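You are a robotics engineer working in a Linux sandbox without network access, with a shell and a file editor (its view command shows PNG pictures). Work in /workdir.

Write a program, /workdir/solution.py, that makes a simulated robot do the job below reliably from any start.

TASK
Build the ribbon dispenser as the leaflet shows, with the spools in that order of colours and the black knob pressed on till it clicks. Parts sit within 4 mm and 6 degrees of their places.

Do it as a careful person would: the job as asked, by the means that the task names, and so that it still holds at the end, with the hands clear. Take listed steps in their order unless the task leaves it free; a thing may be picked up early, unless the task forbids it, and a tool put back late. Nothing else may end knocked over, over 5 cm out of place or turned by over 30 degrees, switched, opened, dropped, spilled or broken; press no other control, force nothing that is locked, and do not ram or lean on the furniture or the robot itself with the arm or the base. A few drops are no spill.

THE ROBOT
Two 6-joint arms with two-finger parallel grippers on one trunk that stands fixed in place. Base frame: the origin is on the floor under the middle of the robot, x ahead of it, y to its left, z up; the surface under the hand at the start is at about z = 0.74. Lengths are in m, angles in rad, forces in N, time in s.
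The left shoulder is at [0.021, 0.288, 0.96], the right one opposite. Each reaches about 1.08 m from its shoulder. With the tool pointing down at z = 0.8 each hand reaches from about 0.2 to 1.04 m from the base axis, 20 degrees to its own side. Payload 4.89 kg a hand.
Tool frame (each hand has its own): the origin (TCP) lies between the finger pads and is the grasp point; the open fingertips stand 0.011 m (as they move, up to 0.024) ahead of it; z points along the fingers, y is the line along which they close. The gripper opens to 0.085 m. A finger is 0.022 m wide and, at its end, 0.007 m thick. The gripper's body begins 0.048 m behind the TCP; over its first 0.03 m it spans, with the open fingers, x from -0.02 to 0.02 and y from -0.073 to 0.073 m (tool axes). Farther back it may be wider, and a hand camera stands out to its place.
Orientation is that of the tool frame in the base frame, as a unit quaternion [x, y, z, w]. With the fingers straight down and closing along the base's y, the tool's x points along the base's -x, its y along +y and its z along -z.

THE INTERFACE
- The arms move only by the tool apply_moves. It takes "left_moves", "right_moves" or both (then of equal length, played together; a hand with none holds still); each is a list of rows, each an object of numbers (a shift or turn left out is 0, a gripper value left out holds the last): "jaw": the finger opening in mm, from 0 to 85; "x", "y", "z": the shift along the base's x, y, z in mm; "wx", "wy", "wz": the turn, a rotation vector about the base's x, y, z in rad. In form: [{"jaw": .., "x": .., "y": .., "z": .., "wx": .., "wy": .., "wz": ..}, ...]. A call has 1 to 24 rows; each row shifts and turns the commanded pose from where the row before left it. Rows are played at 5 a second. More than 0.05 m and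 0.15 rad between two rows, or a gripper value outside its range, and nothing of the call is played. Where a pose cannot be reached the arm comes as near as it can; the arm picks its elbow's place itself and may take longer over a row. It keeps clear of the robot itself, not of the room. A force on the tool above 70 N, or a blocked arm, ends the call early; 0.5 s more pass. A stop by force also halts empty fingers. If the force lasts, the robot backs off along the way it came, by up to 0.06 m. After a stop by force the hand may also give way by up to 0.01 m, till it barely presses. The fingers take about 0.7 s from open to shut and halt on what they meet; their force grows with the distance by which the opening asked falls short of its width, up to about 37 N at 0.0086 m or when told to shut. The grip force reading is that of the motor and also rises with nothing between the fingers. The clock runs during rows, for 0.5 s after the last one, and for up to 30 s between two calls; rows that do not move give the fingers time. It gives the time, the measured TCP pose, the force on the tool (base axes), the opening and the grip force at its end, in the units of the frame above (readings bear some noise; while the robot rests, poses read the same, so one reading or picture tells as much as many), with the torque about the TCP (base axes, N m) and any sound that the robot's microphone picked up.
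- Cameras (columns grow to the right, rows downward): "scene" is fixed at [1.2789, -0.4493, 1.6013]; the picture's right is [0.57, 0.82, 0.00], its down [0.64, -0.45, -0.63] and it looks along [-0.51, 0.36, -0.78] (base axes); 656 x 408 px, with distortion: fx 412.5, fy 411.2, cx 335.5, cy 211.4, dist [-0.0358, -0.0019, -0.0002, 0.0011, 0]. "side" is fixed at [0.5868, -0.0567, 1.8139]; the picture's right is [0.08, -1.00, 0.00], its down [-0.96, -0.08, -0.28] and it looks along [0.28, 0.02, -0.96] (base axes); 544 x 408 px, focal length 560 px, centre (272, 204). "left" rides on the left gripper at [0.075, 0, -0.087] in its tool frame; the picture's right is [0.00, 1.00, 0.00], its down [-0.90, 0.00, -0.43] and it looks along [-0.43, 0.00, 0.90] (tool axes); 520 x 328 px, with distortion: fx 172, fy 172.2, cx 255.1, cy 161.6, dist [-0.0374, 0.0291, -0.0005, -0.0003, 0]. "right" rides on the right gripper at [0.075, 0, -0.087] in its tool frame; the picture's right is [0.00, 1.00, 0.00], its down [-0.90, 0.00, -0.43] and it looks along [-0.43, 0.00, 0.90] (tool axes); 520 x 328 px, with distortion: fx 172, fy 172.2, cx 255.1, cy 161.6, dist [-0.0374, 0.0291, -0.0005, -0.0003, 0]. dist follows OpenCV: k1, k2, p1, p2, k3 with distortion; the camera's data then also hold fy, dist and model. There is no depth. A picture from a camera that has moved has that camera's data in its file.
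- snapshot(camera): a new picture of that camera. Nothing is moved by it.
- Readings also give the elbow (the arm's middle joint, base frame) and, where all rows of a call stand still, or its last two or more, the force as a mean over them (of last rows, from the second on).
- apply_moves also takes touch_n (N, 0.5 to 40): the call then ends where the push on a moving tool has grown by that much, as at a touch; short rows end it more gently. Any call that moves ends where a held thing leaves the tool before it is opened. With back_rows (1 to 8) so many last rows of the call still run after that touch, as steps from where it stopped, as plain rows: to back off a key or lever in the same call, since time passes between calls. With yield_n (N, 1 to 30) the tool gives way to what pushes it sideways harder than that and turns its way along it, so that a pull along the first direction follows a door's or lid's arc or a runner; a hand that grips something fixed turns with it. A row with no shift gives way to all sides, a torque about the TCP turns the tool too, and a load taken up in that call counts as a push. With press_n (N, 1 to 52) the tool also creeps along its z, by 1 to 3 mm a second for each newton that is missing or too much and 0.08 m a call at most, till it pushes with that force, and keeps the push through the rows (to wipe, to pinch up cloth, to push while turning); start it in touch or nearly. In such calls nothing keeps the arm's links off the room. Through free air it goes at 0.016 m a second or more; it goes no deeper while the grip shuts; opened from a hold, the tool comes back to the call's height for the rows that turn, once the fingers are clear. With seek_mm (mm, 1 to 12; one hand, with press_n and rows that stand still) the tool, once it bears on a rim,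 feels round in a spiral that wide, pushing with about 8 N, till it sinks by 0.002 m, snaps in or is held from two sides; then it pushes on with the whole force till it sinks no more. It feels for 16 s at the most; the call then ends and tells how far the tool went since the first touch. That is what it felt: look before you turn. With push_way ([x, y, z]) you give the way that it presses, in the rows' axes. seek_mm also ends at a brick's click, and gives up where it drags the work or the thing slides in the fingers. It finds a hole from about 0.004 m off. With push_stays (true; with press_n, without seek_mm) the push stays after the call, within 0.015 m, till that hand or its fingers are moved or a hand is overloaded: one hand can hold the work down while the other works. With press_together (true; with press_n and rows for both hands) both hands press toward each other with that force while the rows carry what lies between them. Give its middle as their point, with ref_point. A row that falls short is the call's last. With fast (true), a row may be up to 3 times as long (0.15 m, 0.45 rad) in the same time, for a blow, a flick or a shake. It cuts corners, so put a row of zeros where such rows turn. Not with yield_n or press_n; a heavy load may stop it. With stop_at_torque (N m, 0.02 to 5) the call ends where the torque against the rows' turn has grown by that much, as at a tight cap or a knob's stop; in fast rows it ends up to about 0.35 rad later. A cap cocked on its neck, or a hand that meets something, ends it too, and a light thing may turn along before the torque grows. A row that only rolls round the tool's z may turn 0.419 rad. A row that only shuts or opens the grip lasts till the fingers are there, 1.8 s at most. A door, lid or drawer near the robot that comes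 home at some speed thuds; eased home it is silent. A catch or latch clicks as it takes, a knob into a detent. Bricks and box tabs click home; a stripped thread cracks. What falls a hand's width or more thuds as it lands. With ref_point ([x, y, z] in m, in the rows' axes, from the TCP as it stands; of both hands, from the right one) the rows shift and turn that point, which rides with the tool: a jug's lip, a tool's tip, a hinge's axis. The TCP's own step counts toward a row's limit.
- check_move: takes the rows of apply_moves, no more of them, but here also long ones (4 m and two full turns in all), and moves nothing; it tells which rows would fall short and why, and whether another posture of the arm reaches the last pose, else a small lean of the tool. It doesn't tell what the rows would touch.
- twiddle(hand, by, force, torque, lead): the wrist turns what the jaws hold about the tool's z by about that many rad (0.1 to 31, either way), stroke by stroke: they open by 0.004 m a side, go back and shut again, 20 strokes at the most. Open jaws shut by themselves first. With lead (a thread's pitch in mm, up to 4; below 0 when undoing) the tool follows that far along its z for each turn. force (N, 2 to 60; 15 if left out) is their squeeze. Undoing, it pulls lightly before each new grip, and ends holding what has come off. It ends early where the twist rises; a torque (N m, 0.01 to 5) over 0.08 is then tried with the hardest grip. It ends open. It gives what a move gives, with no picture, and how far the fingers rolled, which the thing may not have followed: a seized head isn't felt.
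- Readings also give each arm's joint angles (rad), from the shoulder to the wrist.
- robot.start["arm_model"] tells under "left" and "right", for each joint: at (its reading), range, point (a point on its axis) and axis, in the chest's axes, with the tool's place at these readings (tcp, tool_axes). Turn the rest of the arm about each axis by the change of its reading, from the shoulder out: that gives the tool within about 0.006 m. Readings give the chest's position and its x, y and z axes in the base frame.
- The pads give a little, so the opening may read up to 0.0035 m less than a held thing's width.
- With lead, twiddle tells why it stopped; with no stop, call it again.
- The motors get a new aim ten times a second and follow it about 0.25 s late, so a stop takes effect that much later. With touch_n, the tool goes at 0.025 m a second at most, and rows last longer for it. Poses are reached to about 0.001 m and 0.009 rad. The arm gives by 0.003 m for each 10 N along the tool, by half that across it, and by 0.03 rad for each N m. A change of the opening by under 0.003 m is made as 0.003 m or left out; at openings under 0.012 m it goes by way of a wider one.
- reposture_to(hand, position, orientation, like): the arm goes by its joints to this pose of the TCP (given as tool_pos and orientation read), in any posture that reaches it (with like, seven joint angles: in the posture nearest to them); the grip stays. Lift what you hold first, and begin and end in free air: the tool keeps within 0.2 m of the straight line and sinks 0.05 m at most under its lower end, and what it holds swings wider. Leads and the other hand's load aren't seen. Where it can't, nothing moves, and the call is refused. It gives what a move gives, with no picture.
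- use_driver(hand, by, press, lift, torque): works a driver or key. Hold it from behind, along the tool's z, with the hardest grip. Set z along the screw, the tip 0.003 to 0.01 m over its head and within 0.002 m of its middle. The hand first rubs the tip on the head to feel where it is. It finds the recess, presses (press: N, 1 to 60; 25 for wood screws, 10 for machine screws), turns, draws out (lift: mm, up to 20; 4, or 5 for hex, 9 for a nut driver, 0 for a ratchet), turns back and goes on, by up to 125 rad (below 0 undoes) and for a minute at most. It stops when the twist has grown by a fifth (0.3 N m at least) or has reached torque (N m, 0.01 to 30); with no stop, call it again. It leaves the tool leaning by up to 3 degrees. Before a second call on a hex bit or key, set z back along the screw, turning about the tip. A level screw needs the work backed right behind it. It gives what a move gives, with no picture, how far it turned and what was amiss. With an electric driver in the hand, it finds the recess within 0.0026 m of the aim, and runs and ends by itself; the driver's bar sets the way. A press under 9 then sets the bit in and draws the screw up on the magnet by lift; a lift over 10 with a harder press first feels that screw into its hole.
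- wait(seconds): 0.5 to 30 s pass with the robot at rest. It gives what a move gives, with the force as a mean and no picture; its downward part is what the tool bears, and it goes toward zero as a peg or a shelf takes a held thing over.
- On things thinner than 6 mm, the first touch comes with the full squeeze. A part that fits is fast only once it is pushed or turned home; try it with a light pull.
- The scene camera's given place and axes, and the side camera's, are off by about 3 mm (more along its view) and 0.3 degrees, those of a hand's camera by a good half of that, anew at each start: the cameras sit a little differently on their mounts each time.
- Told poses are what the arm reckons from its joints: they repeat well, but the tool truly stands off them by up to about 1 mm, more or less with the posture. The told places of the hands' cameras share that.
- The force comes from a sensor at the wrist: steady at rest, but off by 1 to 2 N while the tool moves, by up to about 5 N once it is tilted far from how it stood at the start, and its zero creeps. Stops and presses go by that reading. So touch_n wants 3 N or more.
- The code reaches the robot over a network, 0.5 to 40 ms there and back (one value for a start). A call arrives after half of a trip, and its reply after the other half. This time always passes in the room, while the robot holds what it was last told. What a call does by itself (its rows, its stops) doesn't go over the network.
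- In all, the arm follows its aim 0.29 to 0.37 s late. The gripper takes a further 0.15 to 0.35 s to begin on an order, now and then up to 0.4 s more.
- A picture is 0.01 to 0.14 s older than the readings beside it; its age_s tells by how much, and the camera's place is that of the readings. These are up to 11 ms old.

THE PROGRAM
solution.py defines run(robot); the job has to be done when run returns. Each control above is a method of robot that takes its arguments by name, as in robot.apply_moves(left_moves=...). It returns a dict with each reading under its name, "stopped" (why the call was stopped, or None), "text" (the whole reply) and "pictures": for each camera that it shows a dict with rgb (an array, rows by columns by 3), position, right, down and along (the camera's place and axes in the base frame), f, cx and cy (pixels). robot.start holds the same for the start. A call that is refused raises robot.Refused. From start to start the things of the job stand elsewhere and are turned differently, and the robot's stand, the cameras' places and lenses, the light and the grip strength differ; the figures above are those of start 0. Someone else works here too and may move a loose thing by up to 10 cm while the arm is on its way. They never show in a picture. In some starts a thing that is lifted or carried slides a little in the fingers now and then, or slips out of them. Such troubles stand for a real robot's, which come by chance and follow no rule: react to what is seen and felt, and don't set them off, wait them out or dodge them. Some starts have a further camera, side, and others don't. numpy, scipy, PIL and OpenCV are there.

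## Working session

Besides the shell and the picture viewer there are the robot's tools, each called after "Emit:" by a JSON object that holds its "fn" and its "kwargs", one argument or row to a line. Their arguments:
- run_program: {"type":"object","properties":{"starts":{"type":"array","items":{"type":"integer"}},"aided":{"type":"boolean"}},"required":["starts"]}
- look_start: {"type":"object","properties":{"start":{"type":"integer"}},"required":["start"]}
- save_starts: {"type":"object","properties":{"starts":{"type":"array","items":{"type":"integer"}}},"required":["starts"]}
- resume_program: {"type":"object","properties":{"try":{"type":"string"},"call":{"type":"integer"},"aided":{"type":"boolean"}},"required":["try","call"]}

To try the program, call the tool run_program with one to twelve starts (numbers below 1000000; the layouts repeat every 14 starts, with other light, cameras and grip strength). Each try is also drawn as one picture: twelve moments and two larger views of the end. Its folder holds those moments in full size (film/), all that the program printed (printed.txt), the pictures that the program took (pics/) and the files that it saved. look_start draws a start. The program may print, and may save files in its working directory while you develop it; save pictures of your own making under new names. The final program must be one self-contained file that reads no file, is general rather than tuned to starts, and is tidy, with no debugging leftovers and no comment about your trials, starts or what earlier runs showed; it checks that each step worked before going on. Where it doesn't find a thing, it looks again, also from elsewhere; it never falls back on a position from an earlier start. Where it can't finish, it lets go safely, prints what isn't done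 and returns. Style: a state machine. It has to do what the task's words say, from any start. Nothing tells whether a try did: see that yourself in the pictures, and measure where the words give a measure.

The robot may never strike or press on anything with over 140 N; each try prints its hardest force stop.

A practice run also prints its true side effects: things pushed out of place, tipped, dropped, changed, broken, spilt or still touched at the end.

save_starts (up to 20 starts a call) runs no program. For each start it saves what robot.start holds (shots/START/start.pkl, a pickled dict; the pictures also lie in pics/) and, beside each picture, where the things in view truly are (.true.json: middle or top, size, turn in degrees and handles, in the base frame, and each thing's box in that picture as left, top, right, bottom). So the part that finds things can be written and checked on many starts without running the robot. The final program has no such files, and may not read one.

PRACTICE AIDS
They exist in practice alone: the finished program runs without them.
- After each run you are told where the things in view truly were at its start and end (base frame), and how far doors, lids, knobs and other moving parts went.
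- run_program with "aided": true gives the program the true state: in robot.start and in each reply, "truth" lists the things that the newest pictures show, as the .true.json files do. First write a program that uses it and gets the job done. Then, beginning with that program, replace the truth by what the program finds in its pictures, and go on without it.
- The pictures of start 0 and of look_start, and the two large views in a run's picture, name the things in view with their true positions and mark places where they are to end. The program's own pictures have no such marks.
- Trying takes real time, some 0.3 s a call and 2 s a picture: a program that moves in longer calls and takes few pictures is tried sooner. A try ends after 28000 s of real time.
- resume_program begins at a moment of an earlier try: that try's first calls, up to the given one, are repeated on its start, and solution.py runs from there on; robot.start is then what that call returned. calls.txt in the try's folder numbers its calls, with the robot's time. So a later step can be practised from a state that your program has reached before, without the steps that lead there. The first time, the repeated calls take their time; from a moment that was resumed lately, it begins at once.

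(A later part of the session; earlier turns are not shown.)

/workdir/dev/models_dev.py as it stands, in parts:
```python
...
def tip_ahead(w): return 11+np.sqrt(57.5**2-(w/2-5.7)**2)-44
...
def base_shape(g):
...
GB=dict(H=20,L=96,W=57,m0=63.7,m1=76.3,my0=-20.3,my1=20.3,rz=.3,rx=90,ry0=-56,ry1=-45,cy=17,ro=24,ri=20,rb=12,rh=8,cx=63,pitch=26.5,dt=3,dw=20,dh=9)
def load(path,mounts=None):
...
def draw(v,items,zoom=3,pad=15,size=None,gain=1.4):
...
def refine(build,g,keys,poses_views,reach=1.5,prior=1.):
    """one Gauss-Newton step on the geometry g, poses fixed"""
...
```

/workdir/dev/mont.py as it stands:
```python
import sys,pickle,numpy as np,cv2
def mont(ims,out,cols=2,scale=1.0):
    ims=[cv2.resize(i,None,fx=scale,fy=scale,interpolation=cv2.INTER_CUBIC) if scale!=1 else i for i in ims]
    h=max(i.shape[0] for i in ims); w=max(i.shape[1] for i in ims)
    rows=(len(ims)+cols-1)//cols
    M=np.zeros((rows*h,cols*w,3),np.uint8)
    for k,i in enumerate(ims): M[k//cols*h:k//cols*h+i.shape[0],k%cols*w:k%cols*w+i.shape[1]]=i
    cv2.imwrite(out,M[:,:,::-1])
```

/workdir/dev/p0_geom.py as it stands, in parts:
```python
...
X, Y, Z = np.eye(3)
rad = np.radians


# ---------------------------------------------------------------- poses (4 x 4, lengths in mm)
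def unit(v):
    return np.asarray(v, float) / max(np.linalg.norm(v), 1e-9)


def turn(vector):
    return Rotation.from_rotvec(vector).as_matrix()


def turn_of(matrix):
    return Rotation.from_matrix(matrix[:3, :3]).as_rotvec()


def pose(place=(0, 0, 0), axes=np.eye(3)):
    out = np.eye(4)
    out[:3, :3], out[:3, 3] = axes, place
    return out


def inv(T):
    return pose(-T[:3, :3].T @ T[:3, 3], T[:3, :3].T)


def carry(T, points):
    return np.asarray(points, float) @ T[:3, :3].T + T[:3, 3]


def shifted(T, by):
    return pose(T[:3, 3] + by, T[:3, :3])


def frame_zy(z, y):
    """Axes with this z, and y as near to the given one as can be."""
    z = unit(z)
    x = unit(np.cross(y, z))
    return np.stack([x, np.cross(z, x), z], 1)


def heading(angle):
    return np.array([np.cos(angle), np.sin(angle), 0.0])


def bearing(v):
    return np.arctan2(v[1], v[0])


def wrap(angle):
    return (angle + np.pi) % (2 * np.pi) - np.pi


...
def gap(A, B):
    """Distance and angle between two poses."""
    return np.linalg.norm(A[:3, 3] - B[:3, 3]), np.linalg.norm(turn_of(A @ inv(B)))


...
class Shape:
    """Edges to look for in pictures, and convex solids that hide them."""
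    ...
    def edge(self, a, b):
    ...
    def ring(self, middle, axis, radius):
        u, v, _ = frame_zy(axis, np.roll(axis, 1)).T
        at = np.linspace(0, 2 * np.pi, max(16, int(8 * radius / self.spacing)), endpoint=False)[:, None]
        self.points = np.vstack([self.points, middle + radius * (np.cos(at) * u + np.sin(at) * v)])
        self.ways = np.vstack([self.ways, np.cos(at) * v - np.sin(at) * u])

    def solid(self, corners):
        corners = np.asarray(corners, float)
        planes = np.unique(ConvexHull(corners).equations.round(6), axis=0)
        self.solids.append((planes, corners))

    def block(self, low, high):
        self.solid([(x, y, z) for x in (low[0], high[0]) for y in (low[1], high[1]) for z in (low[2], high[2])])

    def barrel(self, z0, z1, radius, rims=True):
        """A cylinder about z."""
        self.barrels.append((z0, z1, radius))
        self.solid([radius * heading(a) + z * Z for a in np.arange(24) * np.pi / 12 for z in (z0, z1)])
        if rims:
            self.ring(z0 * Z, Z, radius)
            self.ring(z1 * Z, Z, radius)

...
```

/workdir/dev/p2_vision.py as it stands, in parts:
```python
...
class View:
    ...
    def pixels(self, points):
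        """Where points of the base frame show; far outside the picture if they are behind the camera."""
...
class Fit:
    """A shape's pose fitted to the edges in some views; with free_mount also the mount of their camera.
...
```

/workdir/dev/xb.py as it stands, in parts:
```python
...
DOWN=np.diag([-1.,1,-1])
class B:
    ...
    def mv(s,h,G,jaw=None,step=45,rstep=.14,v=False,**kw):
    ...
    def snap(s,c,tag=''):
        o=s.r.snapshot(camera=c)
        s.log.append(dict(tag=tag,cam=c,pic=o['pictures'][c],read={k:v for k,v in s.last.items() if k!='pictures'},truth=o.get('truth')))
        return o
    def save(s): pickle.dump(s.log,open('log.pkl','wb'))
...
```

```bash
cd /workdir/dev; sed -i 's/if s.last\[.stopped.\]: print(.STOP.,s.last\[.stopped.\]); break/if s.last["stopped"]: break/' xb.py; tail -n +44 ../runs/003_start0/printed.txt | cut -c1-200 | head; python3 - <<'E'
from models_dev import *
from mont import mont
V,M=load('../runs/003_start0/log.pkl')
for i,v in enumerate(V):
    c=[t['centre'] for t in v.log['truth'] if 'cheek' in t['name']]
    print(i,v.tag,v.log['cam'],v.log['read']['t'],c)
mont([V[0].rgb[150:350,180:500]]+[cv2.resize(V[i].rgb,(320,200),interpolation=cv2.INTER_AREA) for i in(1,2,4,5,17,18,19,20,21,22,23,24,25,26)],'../v/a.png',cols=5)
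E
```

```text
0  scene 12.8 [[0.915, -0.232, 0.777], [0.915, -0.292, 0.777]]
1 base right 23.0 [[0.915, -0.232, 0.777], [0.915, -0.292, 0.777]]
2 base right 24.4 [[0.915, -0.232, 0.777], [0.915, -0.292, 0.777]]
3 base right 26.3 [[0.915, -0.232, 0.777], [0.915, -0.292, 0.777]]
4 base right 28.2 [[0.915, -0.232, 0.777], [0.915, -0.292, 0.777]]
5 base right 29.6 [[0.915, -0.232, 0.777], [0.915, -0.292, 0.777]]
6 base right 31.9 [[0.915, -0.232, 0.777], [0.915, -0.292, 0.777]]
7 base right 34.1 [[0.915, -0.232, 0.777], [0.915, -0.292, 0.777]]
8 base right 35.0 [[0.915, -0.232, 0.777], [0.915, -0.292, 0.777]]
9 base left 37.5 [[0.915, -0.232, 0.777], [0.915, -0.292, 0.777]]
10 base left 38.4 [[0.915, -0.232, 0.777], [0.915, -0.292, 0.777]]
11 base left 39.2 [[0.915, -0.232, 0.777], [0.915, -0.292, 0.777]]
12 base left 40.1 [[0.915, -0.232, 0.777], [0.915, -0.292, 0.777]]
13 base left 41.0 [[0.915, -0.232, 0.777], [0.915, -0.292, 0.777]]
14 base left 41.9 [[0.915, -0.232, 0.777], [0.915, -0.292, 0.777]]
15 base left 42.7 [[0.915, -0.232, 0.777], [0.915, -0.292, 0.777]]
16 base left 43.6 [[0.915, -0.232, 0.777], [0.915, -0.292, 0.777]]
17 cheek right 49.9 [[0.915, -0.232, 0.777], [0.915, -0.292, 0.777]]
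18 cheek right 51.4 [[0.915, -0.232, 0.777], [0.915, -0.292, 0.777]]
19 cheek right 55.5 [[0.915, -0.232, 0.777], [0.915, -0.292, 0.777]]
20 cheek right 57.3 [[0.915, -0.232, 0.777], [0.915, -0.292, 0.777]]
21 rods right 58.6 [[0.915, -0.232, 0.777], [0.915, -0.292, 0.777]]
22 rods right 60.7 [[0.915, -0.232, 0.777], [0.915, -0.292, 0.777]]
23 rods right 64.0 [[0.915, -0.232, 0.777], [0.915, -0.292, 0.777]]
24 knob right 66.9 [[0.915, -0.232, 0.777], [0.932, -0.292, 0.782]]
25 spool left 71.8 [[0.915, -0.232, 0.777], [0.932, -0.292, 0.782]]
26 spool left 74.3 [[0.915, -0.232, 0.777], [0.932, -0.292, 0.782]]
27 spool left 78.4 [[0.915, -0.232, 0.777], [0.932, -0.292, 0.782]]
```

View /workdir/v/a.png

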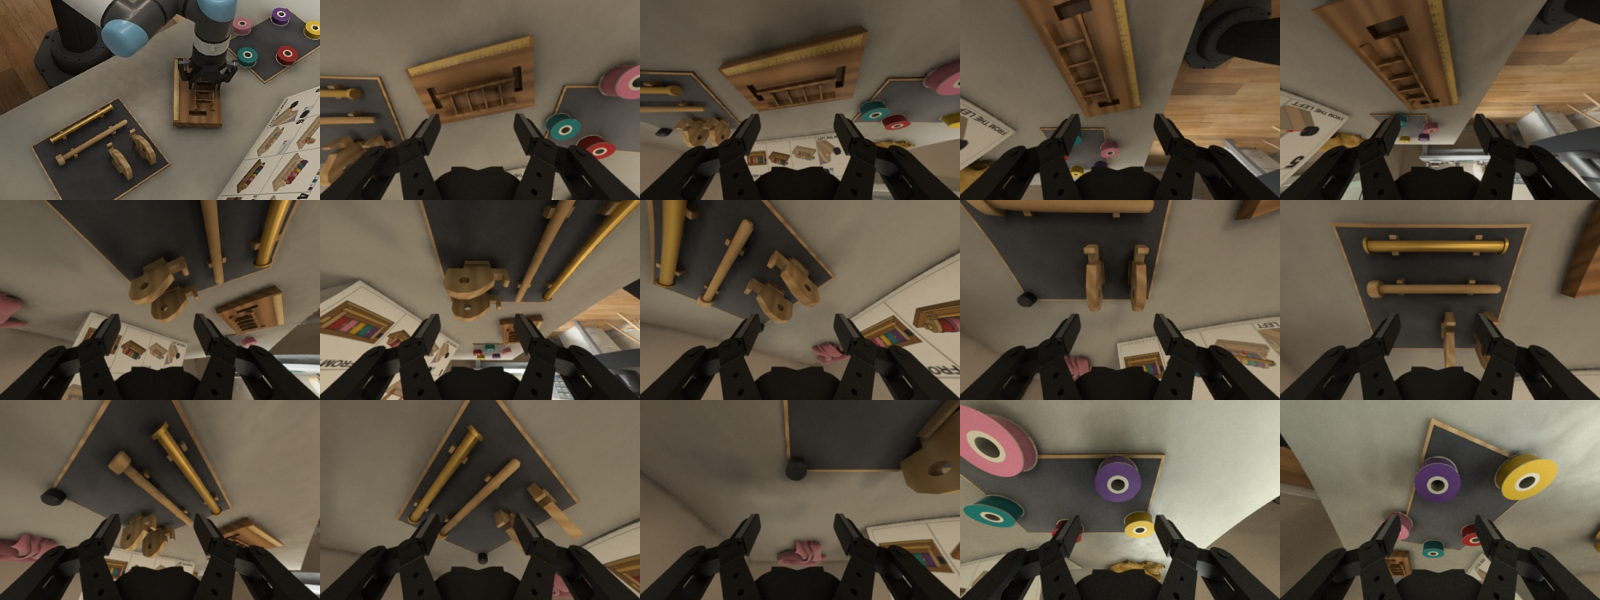

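```bash
cd /workdir/dev; cat >> models_dev.py <<'E'
def cheek_shape(g):
    # x: thickness, y: towards the back, z: up from the shoulder
    s=Shape(); t=6
    top=[(g['ny1'],g['t0z']),(g['t1y'],g['t1z']),(g['t2y'],g['t2z']),(g['t3y'],g['t3z']),(g['t4y'],g['t4z']),(g['b'],g['t5z'])]
    body=[(g['ny1'],g['sh'])]+top+[(g['b'],g['sh'])]
    out=[(g['te0'],-12),(g['te0'],g['sh']),(g['f'],g['sh']),(g['f'],g['hz']),(g['ny0'],g['hz']),(g['ny0'],g['nz']),(g['ny1'],g['nz'])]+top+[(g['b'],g['sh']),(g['te1'],g['sh']),(g['te1'],-12)]
    s.solid([(x,y,z) for x in(-t,t) for y,z in body])
    s.block((-t,g['te0'],-12),(t,g['te1'],1)); s.block((-t,g['f'],g['sh']),(t,g['ny1']+1,g['nz'])); s.block((-t,g['f'],g['sh']),(t,g['ny0'],g['hz']))
    for x in(-t,t):
        for a,b in zip(out[1:-2],out[2:-1]): s.edge((x,*a),(x,*b))
        s.ring(np.array([x,g['hy'],g['hh']]),X,g['hr'])
    for y,z in out[2:8]+out[-3:-2]: s.edge((-t,y,z),(t,y,z))
    return s
GC=dict(ny1=-23.5,ny0=-35,nz=11,hz=24,f=-43,b=43,sh=0,te0=-20,te1=20,t0z=25,t1y=-5,t1z=41,t2y=10,t2z=48,t3y=24,t3z=48,t4y=36,t4z=42,t5z=30,hy=17,hh=26,hr=6.5)
def spindle_shape(g):
    s=Shape(); s.barrel(g['z0']+3,g['zh'],g['r'],rims=False); s.barrel(g['zh'],g['z1'],g['R']); s.ring(g['z0']*Z,Z,g['rt']); return s
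GS=dict(z0=-90,zh=77,z1=90,r=6,R=12,rt=4)
def bar_shape(g):
    s=Shape(); s.barrel(-g['a'],g['a'],g['r'],rims=False); s.barrel(g['a'],g['b'],g['R']); s.barrel(-g['b'],-g['a'],g['R']); return s
GR=dict(a=78,b=81,r=5,R=9)
def spool_shape(g):
    s=Shape(); s.barrel(-10,10,g['r'],rims=False); s.barrel(10,11,g['R'],rims=False); s.barrel(-11,-10,g['R'],rims=False); s.barrels=s.barrels[:1]
    for z in(-11,11):
        for r in(g['R'],g['w'],g['h']): s.ring(z*Z,Z,r)
    return s
GP=dict(r=24.5,R=26,w=12,h=7)
E
python3 - <<'E'
from models_dev import *
from mont import mont
np.set_printoptions(precision=2,suppress=True,linewidth=200)
V,M=load('../runs/002_start0/log.pkl'); W,_=load('../runs/003_start0/log.pkl',M)
pr=lambda g:print({k:round(float(x),1) for k,x in g.items()})
g=dict(GB,H=18,dh=10.5,pitch=26.2); T=pose((860.9,-36.8,740),turn(Z*rad(-37.4))); vs=V[5:9]
T2=pose((771,-33,740),turn(Z*rad(-76))); ws=W[1:7]
for it in range(8):
    T=Fit(base_shape(g),T,vs,[5,5,1,.003,.003,.05]).pose
    f=Fit(base_shape(g),T2,ws,[5,5,1,.003,.003,.05],free_mount=True); T2=f.pose
    g=refine(base_shape,g,[k for k in g if k not in('H',)],[(T,v) for v in vs]+[(T2,v) for v in ws])
print(f.share,T[:3,3],T2[:3,3],M['right'][:3,3],turn_of(M['right'])*1e3); pr(g)
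for v in ws:
    f=Fit(base_shape(g),T2,[v],[5,5,5,.003,.003,.05]); print(f.pose[:3,3]-T2[:3,3],turn_of(f.pose@inv(T2))*1e3,round(f.share,2))
ims=[]
g=dict(GC); Ts=[pose((915,y,758),turn(Z*rad(-90))) for y in(-232,-292)]; vs=V[9:12]+W[17:21]
for it in range(10):
    s=cheek_shape(g); Ts=[Fit(s,T,vs,[5,5,2,.01,.01,.03],others=[(s,Ts[1-i])]).pose for i,T in enumerate(Ts)]
    pv=[]
    for i,T in enumerate(Ts):
        for v in vs:
            import copy; u=copy.copy(v); u.blockers=v.blockers+[(s,Ts[1-i])]; pv.append((T,u))
    g=refine(cheek_shape,g,[k for k in g if k not in('sh','te0','te1')],pv,2)
print([T[:3,3] for T in Ts]); pr(g)
ims+=[draw(v,[(cheek_shape(g),Ts[1])],size=(520,380),gain=2,pad=6) for v in (V[11],W[18],W[19])]
for name,build,g,T in(('sp',spindle_shape,GS,pose((834,-312,760),frame_zy(-Y,Z))),('bar',bar_shape,GR,pose((780,-312,760),frame_zy(-Y,Z)))):
    vs=[V[9],V[12]]+W[21:24]
    for it in range(8):
        T=Fit(build(g),T,vs,[5,5,2,.03,.03,.03]).pose
        g=refine(build,g,[k for k in g if k not in('z1',)],[(T,v) for v in vs],2)
    print(name,T[:3,3],T[:3,2]); pr(g); ims.append(draw(V[9] if name=='sp' else V[12],[(build(g),T)],size=(520,380),pad=6,gain=2))
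g=GP; vs=[V[4]]+W[25:28]; T=pose((796,323,757))
for it in range(8):
    T=Fit(spool_shape(g),T,vs,[5,5,2,.03,.03,.03],free_mount=True).pose
    g=refine(spool_shape,g,list(g),[(T,v) for v in vs],2)
print(T[:3,3],M['left'][:3,3]); pr(g); ims.append(draw(W[25],[(spool_shape(g),T)],size=(520,380),pad=6))
mont(ims,'../v/a.png',cols=3)
E
```

```text
0.900884365092608 [860.77 -36.19 741.35] [771.29 -33.8  741.34] [-0.55  0.89 -0.97] [-3.32  4.8  -4.3 ]
{'H': 18.0, 'L': 96.4, 'W': 56.9, 'm0': 64.2, 'm1': 76.7, 'my0': -19.4, 'my1': 21.1, 'rz': 0.5, 'rx': 90.7, 'ry0': -56.7, 'ry1': -44.7, 'cy': 17.4, 'ro': 24.3, 'ri': 19.6, 'rb': 10.5, 'rh': 7.6, 'cx': 63.4, 'pitch': 26.2, 'dt': 3.0, 'dw': 20.0, 'dh': 10.9}
[ 0.02 -0.16 -0.03] [ 2.75 -1.36  2.02] 0.89
[0.05 0.11 0.11] [-0.36  1.1  -0.74] 0.88
[0.09 0.05 0.07] [1.62 1.16 1.06] 0.95
[ 0.01  0.01 -0.16] [-0.73 -3.09 -1.18] 0.9
[-0.05 -0.11 -0.26] [-3.55 -1.16 -2.55] 0.87
[ 0.1   0.13 -0.03] [-0.83 -3.49 -0.21] 0.96
[array([ 914.68, -233.14,  759.05]), array([ 914.8 , -293.35,  759.35])]
{'ny1': -23.4, 'ny0': -36.4, 'nz': 11.9, 'hz': 26.1, 'f': -42.8, 'b': 43.0, 'sh': 0.0, 'te0': -20.0, 'te1': 20.0, 't0z': 24.5, 't1y': -3.9, 't1z': 42.2, 't2y': 10.3, 't2z': 48.5, 't3y': 23.3, 't3z': 48.3, 't4y': 36.2, 't4z': 42.5, 't5z': 30.4, 'hy': 16.3, 'hh': 26.4, 'hr': 6.2}
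sp [ 834.1  -312.7   760.09] [ 0. -1.  0.]
{'z0': -90.4, 'zh': 76.4, 'z1': 90.0, 'r': 6.2, 'R': 11.9, 'rt': 2.6}
bar [ 779.79 -312.94  760.3 ] [ 0. -1.  0.]
{'a': 77.4, 'b': 81.5, 'r': 6.1, 'R': 8.3}
[795.78 322.65 756.2 ] [-0.26  0.05  0.7 ]
{'r': 24.1, 'R': 26.1, 'w': 12.1, 'h': 7.4}
```

View /workdir/v/a.png

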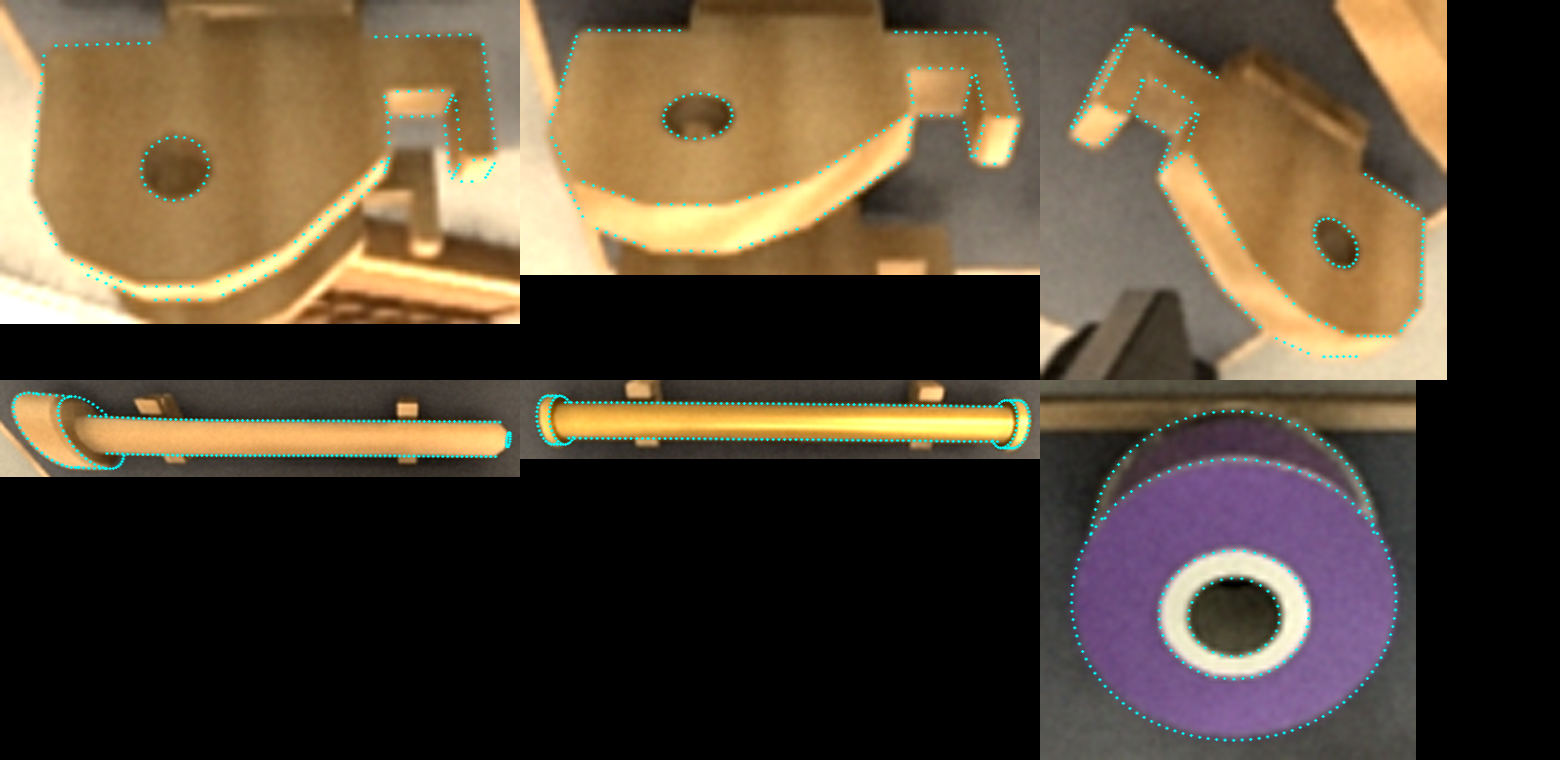

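```bash
cd /workdir/dev
cat > e3.py <<'E'
def run(robot):
    b=B(robot); h='right'
    b.mv(h,pose((740,-100,860),turn(Z*rad(0))@DOWN))
    P0=b.T(h)
    def step(name,rows,**kw):
        b.last=robot.apply_moves(right_moves=rows,**kw); T=b.T(h); print(name,T[:3,3]-P0[:3,3],(turn_of(T@inv(P0))*1e3).round(0))
    for i in range(2): step('zero',[{}])
    for i in range(6): step('x+.3',[{'x':.3}])
    for i in range(4): step('x-.3',[{'x':-.3}])
    for i in range(3): step('y+1',[{'y':1}])
    for i in range(3): step('z-5',[{'z':-5}])
    step('z+15',[{'z':15}]); step('z-15',[{'z':-15}]); step('z+15',[{'z':15}]); step('z-15 slow',[{'z':-1.5}]*10)
    step('zero4',[{}]*4)
    b.last=robot.wait(seconds=2); print('wait',b.T(h)[:3,3]-P0[:3,3])
    # handover test
    c=np.array([740,80,850.])
    a=unit([0,-1,-1]); t=unit([0,1,-1])
    GL=pose(c-a*12,frame_zy(a,-t)); GR=pose(c-t*8,frame_zy(t,-X))
    print(GL[:3,0],GR[:3,0])
    b.mv('left',shifted(GL,-a*0),jaw=52,v=True)
    b.mv(h,shifted(GR,-t*80),jaw=70,v=True)
    b.snap('scene'); b.snap('right')
    b.mv(h,GR,step=10,v=True,touch_n=8)
    b.snap('scene'); b.snap('side'); b.snap('right'); b.snap('left')
    print(b.last['left_joint angles'],b.last['right_joint angles'])
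    b.mv(h,shifted(GR,-t*80),v=True)
    b.save()
E
cat p0_geom.py xb.py e3.py > ../solution.py
```

```text
(no output)
```

Emit:
{"fn": "run_program", "kwargs": {
  "starts": [0]
}}

```text
start 0: the program ran to its end; ended at 40 s after 35 calls; force stops 0; side effects: none; picture: runs/004_start0/film.png
truly, at the start (base frame, m): dispenser base middle [0.86, -0.036, 0.755], turned -37.0 degrees; purple satin spool middle [0.796, 0.323, 0.757], turned -57.0 degrees; teal satin spool middle [0.852, 0.141, 0.757], turned -79.0 degrees; yellow satin spool middle [0.888, 0.361, 0.757], turned 167.0 degrees; pink satin spool middle [0.76, 0.208, 0.755], turned 63.0 degrees; red satin spool middle [0.909, 0.23, 0.757], turned -5.0 degrees; beech cheek middle [0.915, -0.232, 0.777], turned -90.0 degrees; beech cheek middle [0.915, -0.292, 0.777], turned -90.0 degrees; spindle middle [0.834, -0.312, 0.76], turned 0.0 degrees; brass guide bar middle [0.78, -0.312, 0.76], turned 180.0 degrees; end knob middle [0.965, -0.426, 0.756], turned 131.0 degrees; frame board middle [0.865, -0.317, 0.749], turned -90.0 degrees
truly, at the end (base frame, m): dispenser base middle [0.86, -0.036, 0.755], turned -37.0 degrees; purple satin spool middle [0.796, 0.323, 0.757], turned -57.0 degrees; teal satin spool middle [0.852, 0.141, 0.757], turned -79.0 degrees; yellow satin spool middle [0.888, 0.361, 0.757], turned 167.0 degrees; pink satin spool middle [0.76, 0.208, 0.755], turned 63.0 degrees; red satin spool middle [0.909, 0.23, 0.757], turned -5.0 degrees; beech cheek middle [0.915, -0.232, 0.777], turned -90.0 degrees; beech cheek middle [0.915, -0.292, 0.777], turned -90.0 degrees; spindle middle [0.834, -0.312, 0.76], turned 0.0 degrees; brass guide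 bar middle [0.78, -0.312, 0.76], turned 180.0 degrees; end knob middle [0.965, -0.426, 0.756], turned 131.0 degrees; spool board middle [0.852, 0.253, 0.743], turned -90.0 degrees; frame board middle [0.865, -0.317, 0.749], turned -90.0 degrees; leaflet middle [1.153, -0.032, 0.873], turned -72.0 degrees
zero [ 0.  -0.2 -0.1] [ 2. -2.  0.]
zero [ 0.  -0.2 -0.1] [ 2. -2.  0.]
x+.3 [ 0.  -0.2 -0.1] [ 2. -2.  0.]
x+.3 [ 1.4  0.  -0.2] [ 2. -0. -0.]
x+.3 [1.4 0.  0. ] [ 2. -2.  0.]
x+.3 [1.4 0.  0. ] [ 2. -2.  0.]
x+.3 [1.4 0.  0. ] [ 2. -2.  0.]
x+.3 [ 2.4 -0.6 -0.3] [ 2. -0. -0.]
x-.3 [ 2.4 -0.6 -0.2] [ 2. -2.  0.]
x-.3 [ 1.5  0.  -0.3] [ 2. -2.  0.]
x-.3 [ 1.5  0.  -0.3] [ 2. -2.  0.]
x-.3 [ 1.5  0.  -0.3] [ 2. -2.  0.]
y+1 [0.7 0.6 0.1] [ 2. -2.  0.]
y+1 [ 1.2  1.4 -0.3] [ 2. -0. -0.]
y+1 [ 1.   2.9 -0.3] [ 2. -2.  0.]
z-5 [ 0.9  2.8 -4.6] [ 2. -0. -0.]
z-5 [ 1.1  3.1 -9.5] [ 2. -0. -0.]
z-5 [  1.1   3.  -14.4] [ 2. -2.  0.]
z+15 [0.8 2.9 0.6] [ 2. -2.  0.]
z-15 [  1.    2.6 -14.4] [ 2. -0. -0.]
z+15 [0.7 2.8 0.1] [ 2. -2.  0.]
z-15 slow [  1.2   2.9 -14.4] [ 2. -2.  0.]
zero4 [  1.2   2.9 -14.5] [ 2. -2.  0.]
wait [  1.1   2.9 -14.5]
[1. 0. 0.] [ 0.   -0.71 -0.71]
  TXT left hand out of reach, approached as far as the arm can: row 23 (row 23: joint 6 at its end (1 is at the shoulder); short by 0.009 m and 0.105 rad)
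left t 31.8 at [735.3  90.6 865.9] err [-4.7   2.11  7.41] rot [  2.44 -38.29 -92.45] F [0.2, -0.7, 1.4] 0.0525
right t 35.0 at [739.8  18.  911.5] err [-0.2   0.23 -0.73] rot [ 1.36 -5.23 -2.17] F [1.1, -0.2, 0.6] 0.0703
right t 39.0 at [739.1  73.9 855.3] err [-0.9  -0.44 -0.36] rot [-4.95  0.45  6.31] F [1.3, 0.0, 1.1] 0.0703
[0.037, 0.721, 0.0, 1.51, 2.21, 0.787, 3.061] [0.265, 0.876, 0.0, 1.319, 2.442, 0.822, -1.215]
right t 40.1 at [739.8  17.9 912.9] err [-0.2   0.13  0.67] rot [ 4.51  6.85 -1.76] F [1.1, 0.4, 0.7] 0.0703
```

```bash
cd /workdir/dev; python3 - <<'E'
from models_dev import *
from mont import mont
V,M=load('../runs/004_start0/log.pkl')
def cr(v,c,r):
    p=v.pixels(np.array([c]))[0].astype(int); im=v.rgb[max(0,p[1]-r):p[1]+r,max(0,p[0]-r):p[0]+r]
    return np.clip(cv2.resize(im,(400,400),interpolation=cv2.INTER_CUBIC)*1.7,0,255).astype(np.uint8)
mont([cr(V[2],[740,80,880],70),cr(V[3],[740,80,880],80),cv2.resize(V[4].rgb,(400,252)),cv2.resize(V[5].rgb,(400,252))],'../v/a.png',cols=4)
E
```

```text
(no output)
```

View /workdir/v/a.png

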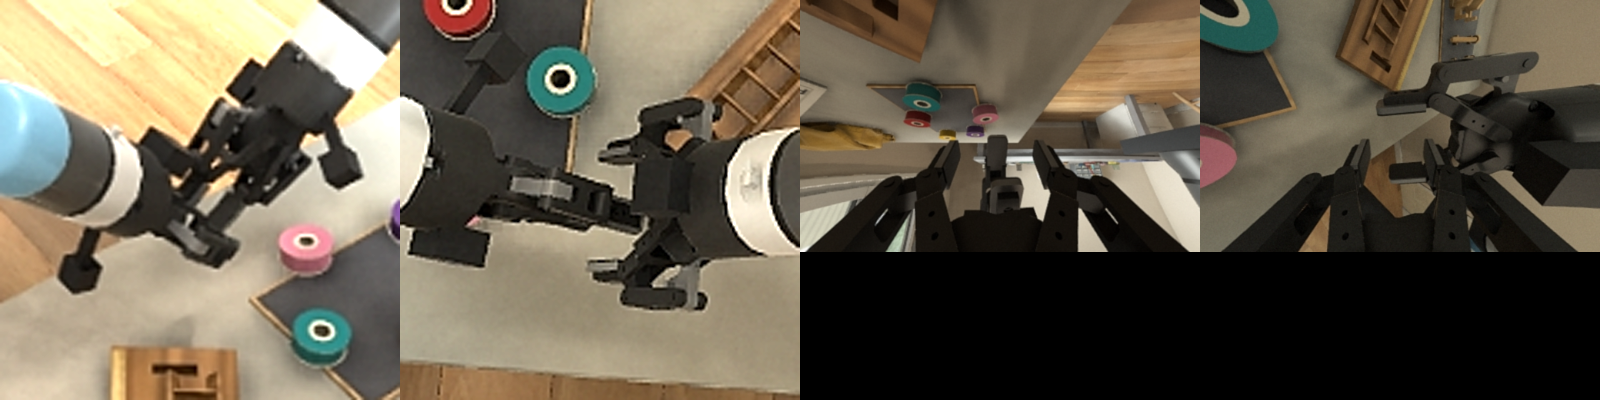

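```bash
cd /workdir/dev
cat > p4_hand.py <<'E'
# ---------------------------------------------------------------- the arms

class Trouble(Exception):
    """A step did not come off; the state machine looks again and retries."""


class Hand:
    """One arm: its readings, its kinematics and its moves."""

    def __init__(self, rig, name):
        self.rig, self.name = rig, name
        start = rig.reading
        model, real = start["arm_model"][name], [0, 1, 3, 4, 5, 6]
        chest = pose(np.array(start["chest position"]) * 1e3, np.array(start["chest axes"]).T)
        self.rest = np.array(model["at"])[real]
        self.limits = np.array(model["range"])[real]
        self.pivots = carry(chest, np.array(model["point"])[real] * 1e3)
        self.axes = np.array([unit(chest[:3, :3] @ a) for a in np.array(model["axis"])[real]])
        tool_axes = Rotation.from_matrix(np.array(model["tool_axes"]).T).as_matrix()
        self.rest_tool = chest @ pose(np.array(model["tcp"]) * 1e3, tool_axes)
        self.side = np.sign(self.pivots[0, 1])
        self.mount = np.eye(4)
        self.aim = self.tool
        self.held = None

    @property
    def tool(self):
        reading = self.rig.reading
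        return pose(np.array(reading[self.name + "_tool_pos"]) * 1e3,
                    Rotation.from_quat(reading[self.name + "_orientation"]).as_matrix())

    @property
    def width(self):
        return self.rig.reading[self.name + "_grip_width"] * 1e3

    @property
    def force(self):
        return np.array(self.rig.reading[self.name + "_contact_force"])

    def outward(self, point):
        """The level direction from the shoulder to the point."""
        return heading(bearing(point - self.pivots[0]))

    def forward(self, joints):
        """The tool's pose, and each joint's point and axis, at these angles."""
        T, points, axes = np.eye(4), [], []
        for point, axis, angle in zip(self.pivots, self.axes, joints - self.rest):
            points.append(carry(T, point))
            axes.append(T[:3, :3] @ axis)
            R = turn(axis * angle)
            T = T @ pose(point - R @ point, R)
        return T @ self.rest_tool, np.array(points), np.array(axes)

    def solve(self, goal):
        """Joint angles for the pose in the arm's usual posture, and whether they reach it."""
        joints = self.rest.copy()
        for _ in range(40):
            T, points, axes = self.forward(joints)
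            miss = np.r_[(goal[:3, 3] - T[:3, 3]) / 300, turn_of(goal @ inv(T))]
            if np.abs(miss).max() < 1e-4:
                break
            roll = miss[3:] @ axes[5]
            if abs(roll) > 0.5:
                joints[5] += roll
                continue
            J = np.hstack([np.cross(axes, T[:3, 3] - points) / 300, axes]).T
            step = J.T @ np.linalg.solve(J @ J.T + 1e-4 * np.eye(6), miss)
            joints += step * min(1, 0.4 / np.abs(step).max())
            joints[2], joints[4] = max(joints[2], 0.05), np.clip(joints[4], 0.05, 3.0)
        joints[5] = wrap(joints[5])
        return joints, np.abs(miss).max() < 1e-3

    def reaches(self, *goals):
        for goal in goals:
            joints, solved = self.solve(goal)
            inside = (joints > self.limits[:, 0] + 0.15).all() and (joints < self.limits[:, 1] - 0.15).all()
            if not (solved and inside and joints[2] > 0.3 and 0.25 < joints[4] < 2.8):
                return False
        return True

    def play(self, rows, **options):
        """Plays rows, and tells why they were stopped, if they were."""
        self.rig.call("apply_moves", **{self.name + "_moves": rows}, **options)
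        stopped = self.rig.reading["stopped"]
        if stopped or "press_n" in options or "yield_n" in options or "out of reach" in self.rig.reading["text"]:
            self.aim = self.tool
            return stopped or ("out of reach" if "out of reach" in self.rig.reading["text"] else None)
        for row in rows:
            shift, spin = ([row.get(k, 0.0) for k in keys] for keys in ("xyz", ("wx", "wy", "wz")))
            self.aim = pose(self.aim[:3, 3] + shift, turn(spin) @ self.aim[:3, :3])
        return None

    def rows_to(self, goal, step):
        """A straight line for the tool; its turn follows the joints, so that the wrist stays in its range."""
        first, last = self.solve(self.aim)[0], self.solve(goal)[0]
        by_joints = gap(self.aim, goal)[1] > 0.5 or abs(last[5] - first[5]) > 1
        spin = turn_of(goal @ inv(self.aim))
        count = max(1, int(np.ceil(max(gap(self.aim, goal)[0] / step, np.linalg.norm(spin) / 0.14))))
        while True:
            shares = np.arange(1, count) / count
            between = [self.forward(first + s * (last - first))[0][:3, :3] if by_joints
                       else turn(s * spin) @ self.aim[:3, :3] for s in shares]
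            chain = [self.aim[:3, :3]] + between + [goal[:3, :3]]
            spins = [turn_of(b @ a.T) for a, b in zip(chain, chain[1:])]
            if max(map(np.linalg.norm, spins)) < 0.145:
                break
            count += 1
            if count > 90:
                raise Trouble("no way for the %s hand to turn" % self.name)
        shift = (goal[:3, 3] - self.aim[:3, 3]) / count
        return [dict(zip(("x", "y", "z", "wx", "wy", "wz"), map(float, np.r_[shift, w]))) for w in spins]

    def go(self, *goals, step=40, jaw=None, touch=None):
        """Moves through the poses. With touch (N) it tells whether something stopped it; else a stop is trouble."""
        rows, start = [], self.aim
        try:
            for goal in goals:
                rows += self.rows_to(goal, step)
                self.aim = goal
        finally:
            self.aim = start
        if jaw is not None:
            rows[0]["jaw"] = float(jaw)
        for first in range(0, len(rows), 24):
            stopped = self.play(rows[first:first + 24], **({"touch_n": touch} if touch else {}))
            if stopped and touch and "as much as was asked" in stopped:
                return True
            if stopped:
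                raise Trouble("%s hand: %s" % (self.name, stopped))
        return False

    def settle(self, goal, point=(0, 0, 0), within=0.35, tries=3):
        """Trims a move in free air until this point of the tool is where the goal has it."""
        for _ in range(tries):
            miss = carry(goal, point) - carry(self.tool, point)
            if np.linalg.norm(miss) < within:
                break
            self.go(shifted(self.aim, 0.7 * miss))

    def jaw(self, width):
        self.play([{"jaw": float(width)}])
E
python3 - <<'E'
import re
s=open('p0_geom.py').read()
s=s.replace("    return Rotation.from_rotvec(vector).as_matrix()","    return cv2.Rodrigues(np.asarray(vector, float))[0]")
s=s.replace("    return Rotation.from_matrix(matrix[:3, :3]).as_rotvec()","    return cv2.Rodrigues(np.ascontiguousarray(matrix[:3, :3]))[0][:, 0]")
s=s.replace("rad = np.radians\n","rad = np.radians\nDOWN = np.diag([-1.0, 1.0, -1.0])\n")
open('p0_geom.py','w').write(s)
E
cat > e4.py <<'E'
import pickle
class Rig:
    def __init__(s,robot): s.robot=robot; s.reading=robot.start; s.log=[]
    def call(s,name,**kw): s.reading=getattr(s.robot,name)(**kw)
    def snap(s,c,tag=''):
        o=s.robot.snapshot(camera=c)
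        s.log.append(dict(tag=tag,cam=c,pic=o['pictures'][c],read={k:v for k,v in s.reading.items() if k!='pictures'},truth=o.get('truth')))
def run(robot):
    r=Rig(robot); L,R=Hand(r,'left'),Hand(r,'right')
    P=lambda x,y,z,lean,az=0: pose((x,y,z),turn(Z*rad(az))@turn(-Y*rad(lean))@DOWN)
    L.go(P(800,260,960,5)); R.go(P(800,-320,960,5)); r.snap('left','s'); r.snap('right','s')
    L.go(P(620,400,960,0)); R.go(P(810,-40,960,5,20)); r.snap('right','s')
    R.go(P(860,-90,900,30,0)); r.snap('right','leaflet')
    R.go(P(920,-350,930,15,0)); r.snap('right','s')
    R.go(P(620,-400,960,0)); L.go(P(880,200,930,15,-10)); r.snap('left','s')
    pickle.dump(r.log,open('log.pkl','wb'))
E
cat p0_geom.py p4_hand.py e4.py > ../solution.py
python3 - <<'E'
exec(open('/workdir/solution.py').read())
import time
class Rb: start=pickle.load(open('/workdir/shots/0/start.pkl','rb'))
r=Rig(Rb); R=Hand(r,'right'); L=Hand(r,'left')
np.set_printoptions(precision=3,suppress=True)
t=time.time()
print(R.solve(pose((739.1,73.9,855.3),frame_zy((0,1,-1),-X))), time.time()-t)
for az in(0,90,170,-90,-170): print(az,R.solve(pose((740,-30,860),turn(Z*rad(az))@DOWN)))
print(R.reaches(pose((1000,-30,860),DOWN)),len(R.rows_to(pose((740,-30,860),turn(Z*rad(-170))@DOWN),40)))
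E
```

```text
(array([ 0.265,  0.875,  1.326,  2.457,  0.82 , -1.205]), np.True_) 0.002782583236694336
0 (array([0.349, 0.816, 1.144, 1.96 , 1.571, 0.349]), np.True_)
90 (array([ 0.349,  0.816,  1.144,  1.96 ,  1.571, -1.222]), np.True_)
170 (array([ 0.349,  0.816,  1.144,  1.96 ,  1.571, -2.618]), np.True_)
-90 (array([0.349, 0.816, 1.144, 1.96 , 1.571, 1.92 ]), np.True_)
-170 (array([ 0.349,  0.816,  1.144,  1.96 ,  1.571, -2.967]), np.True_)
False 23
```

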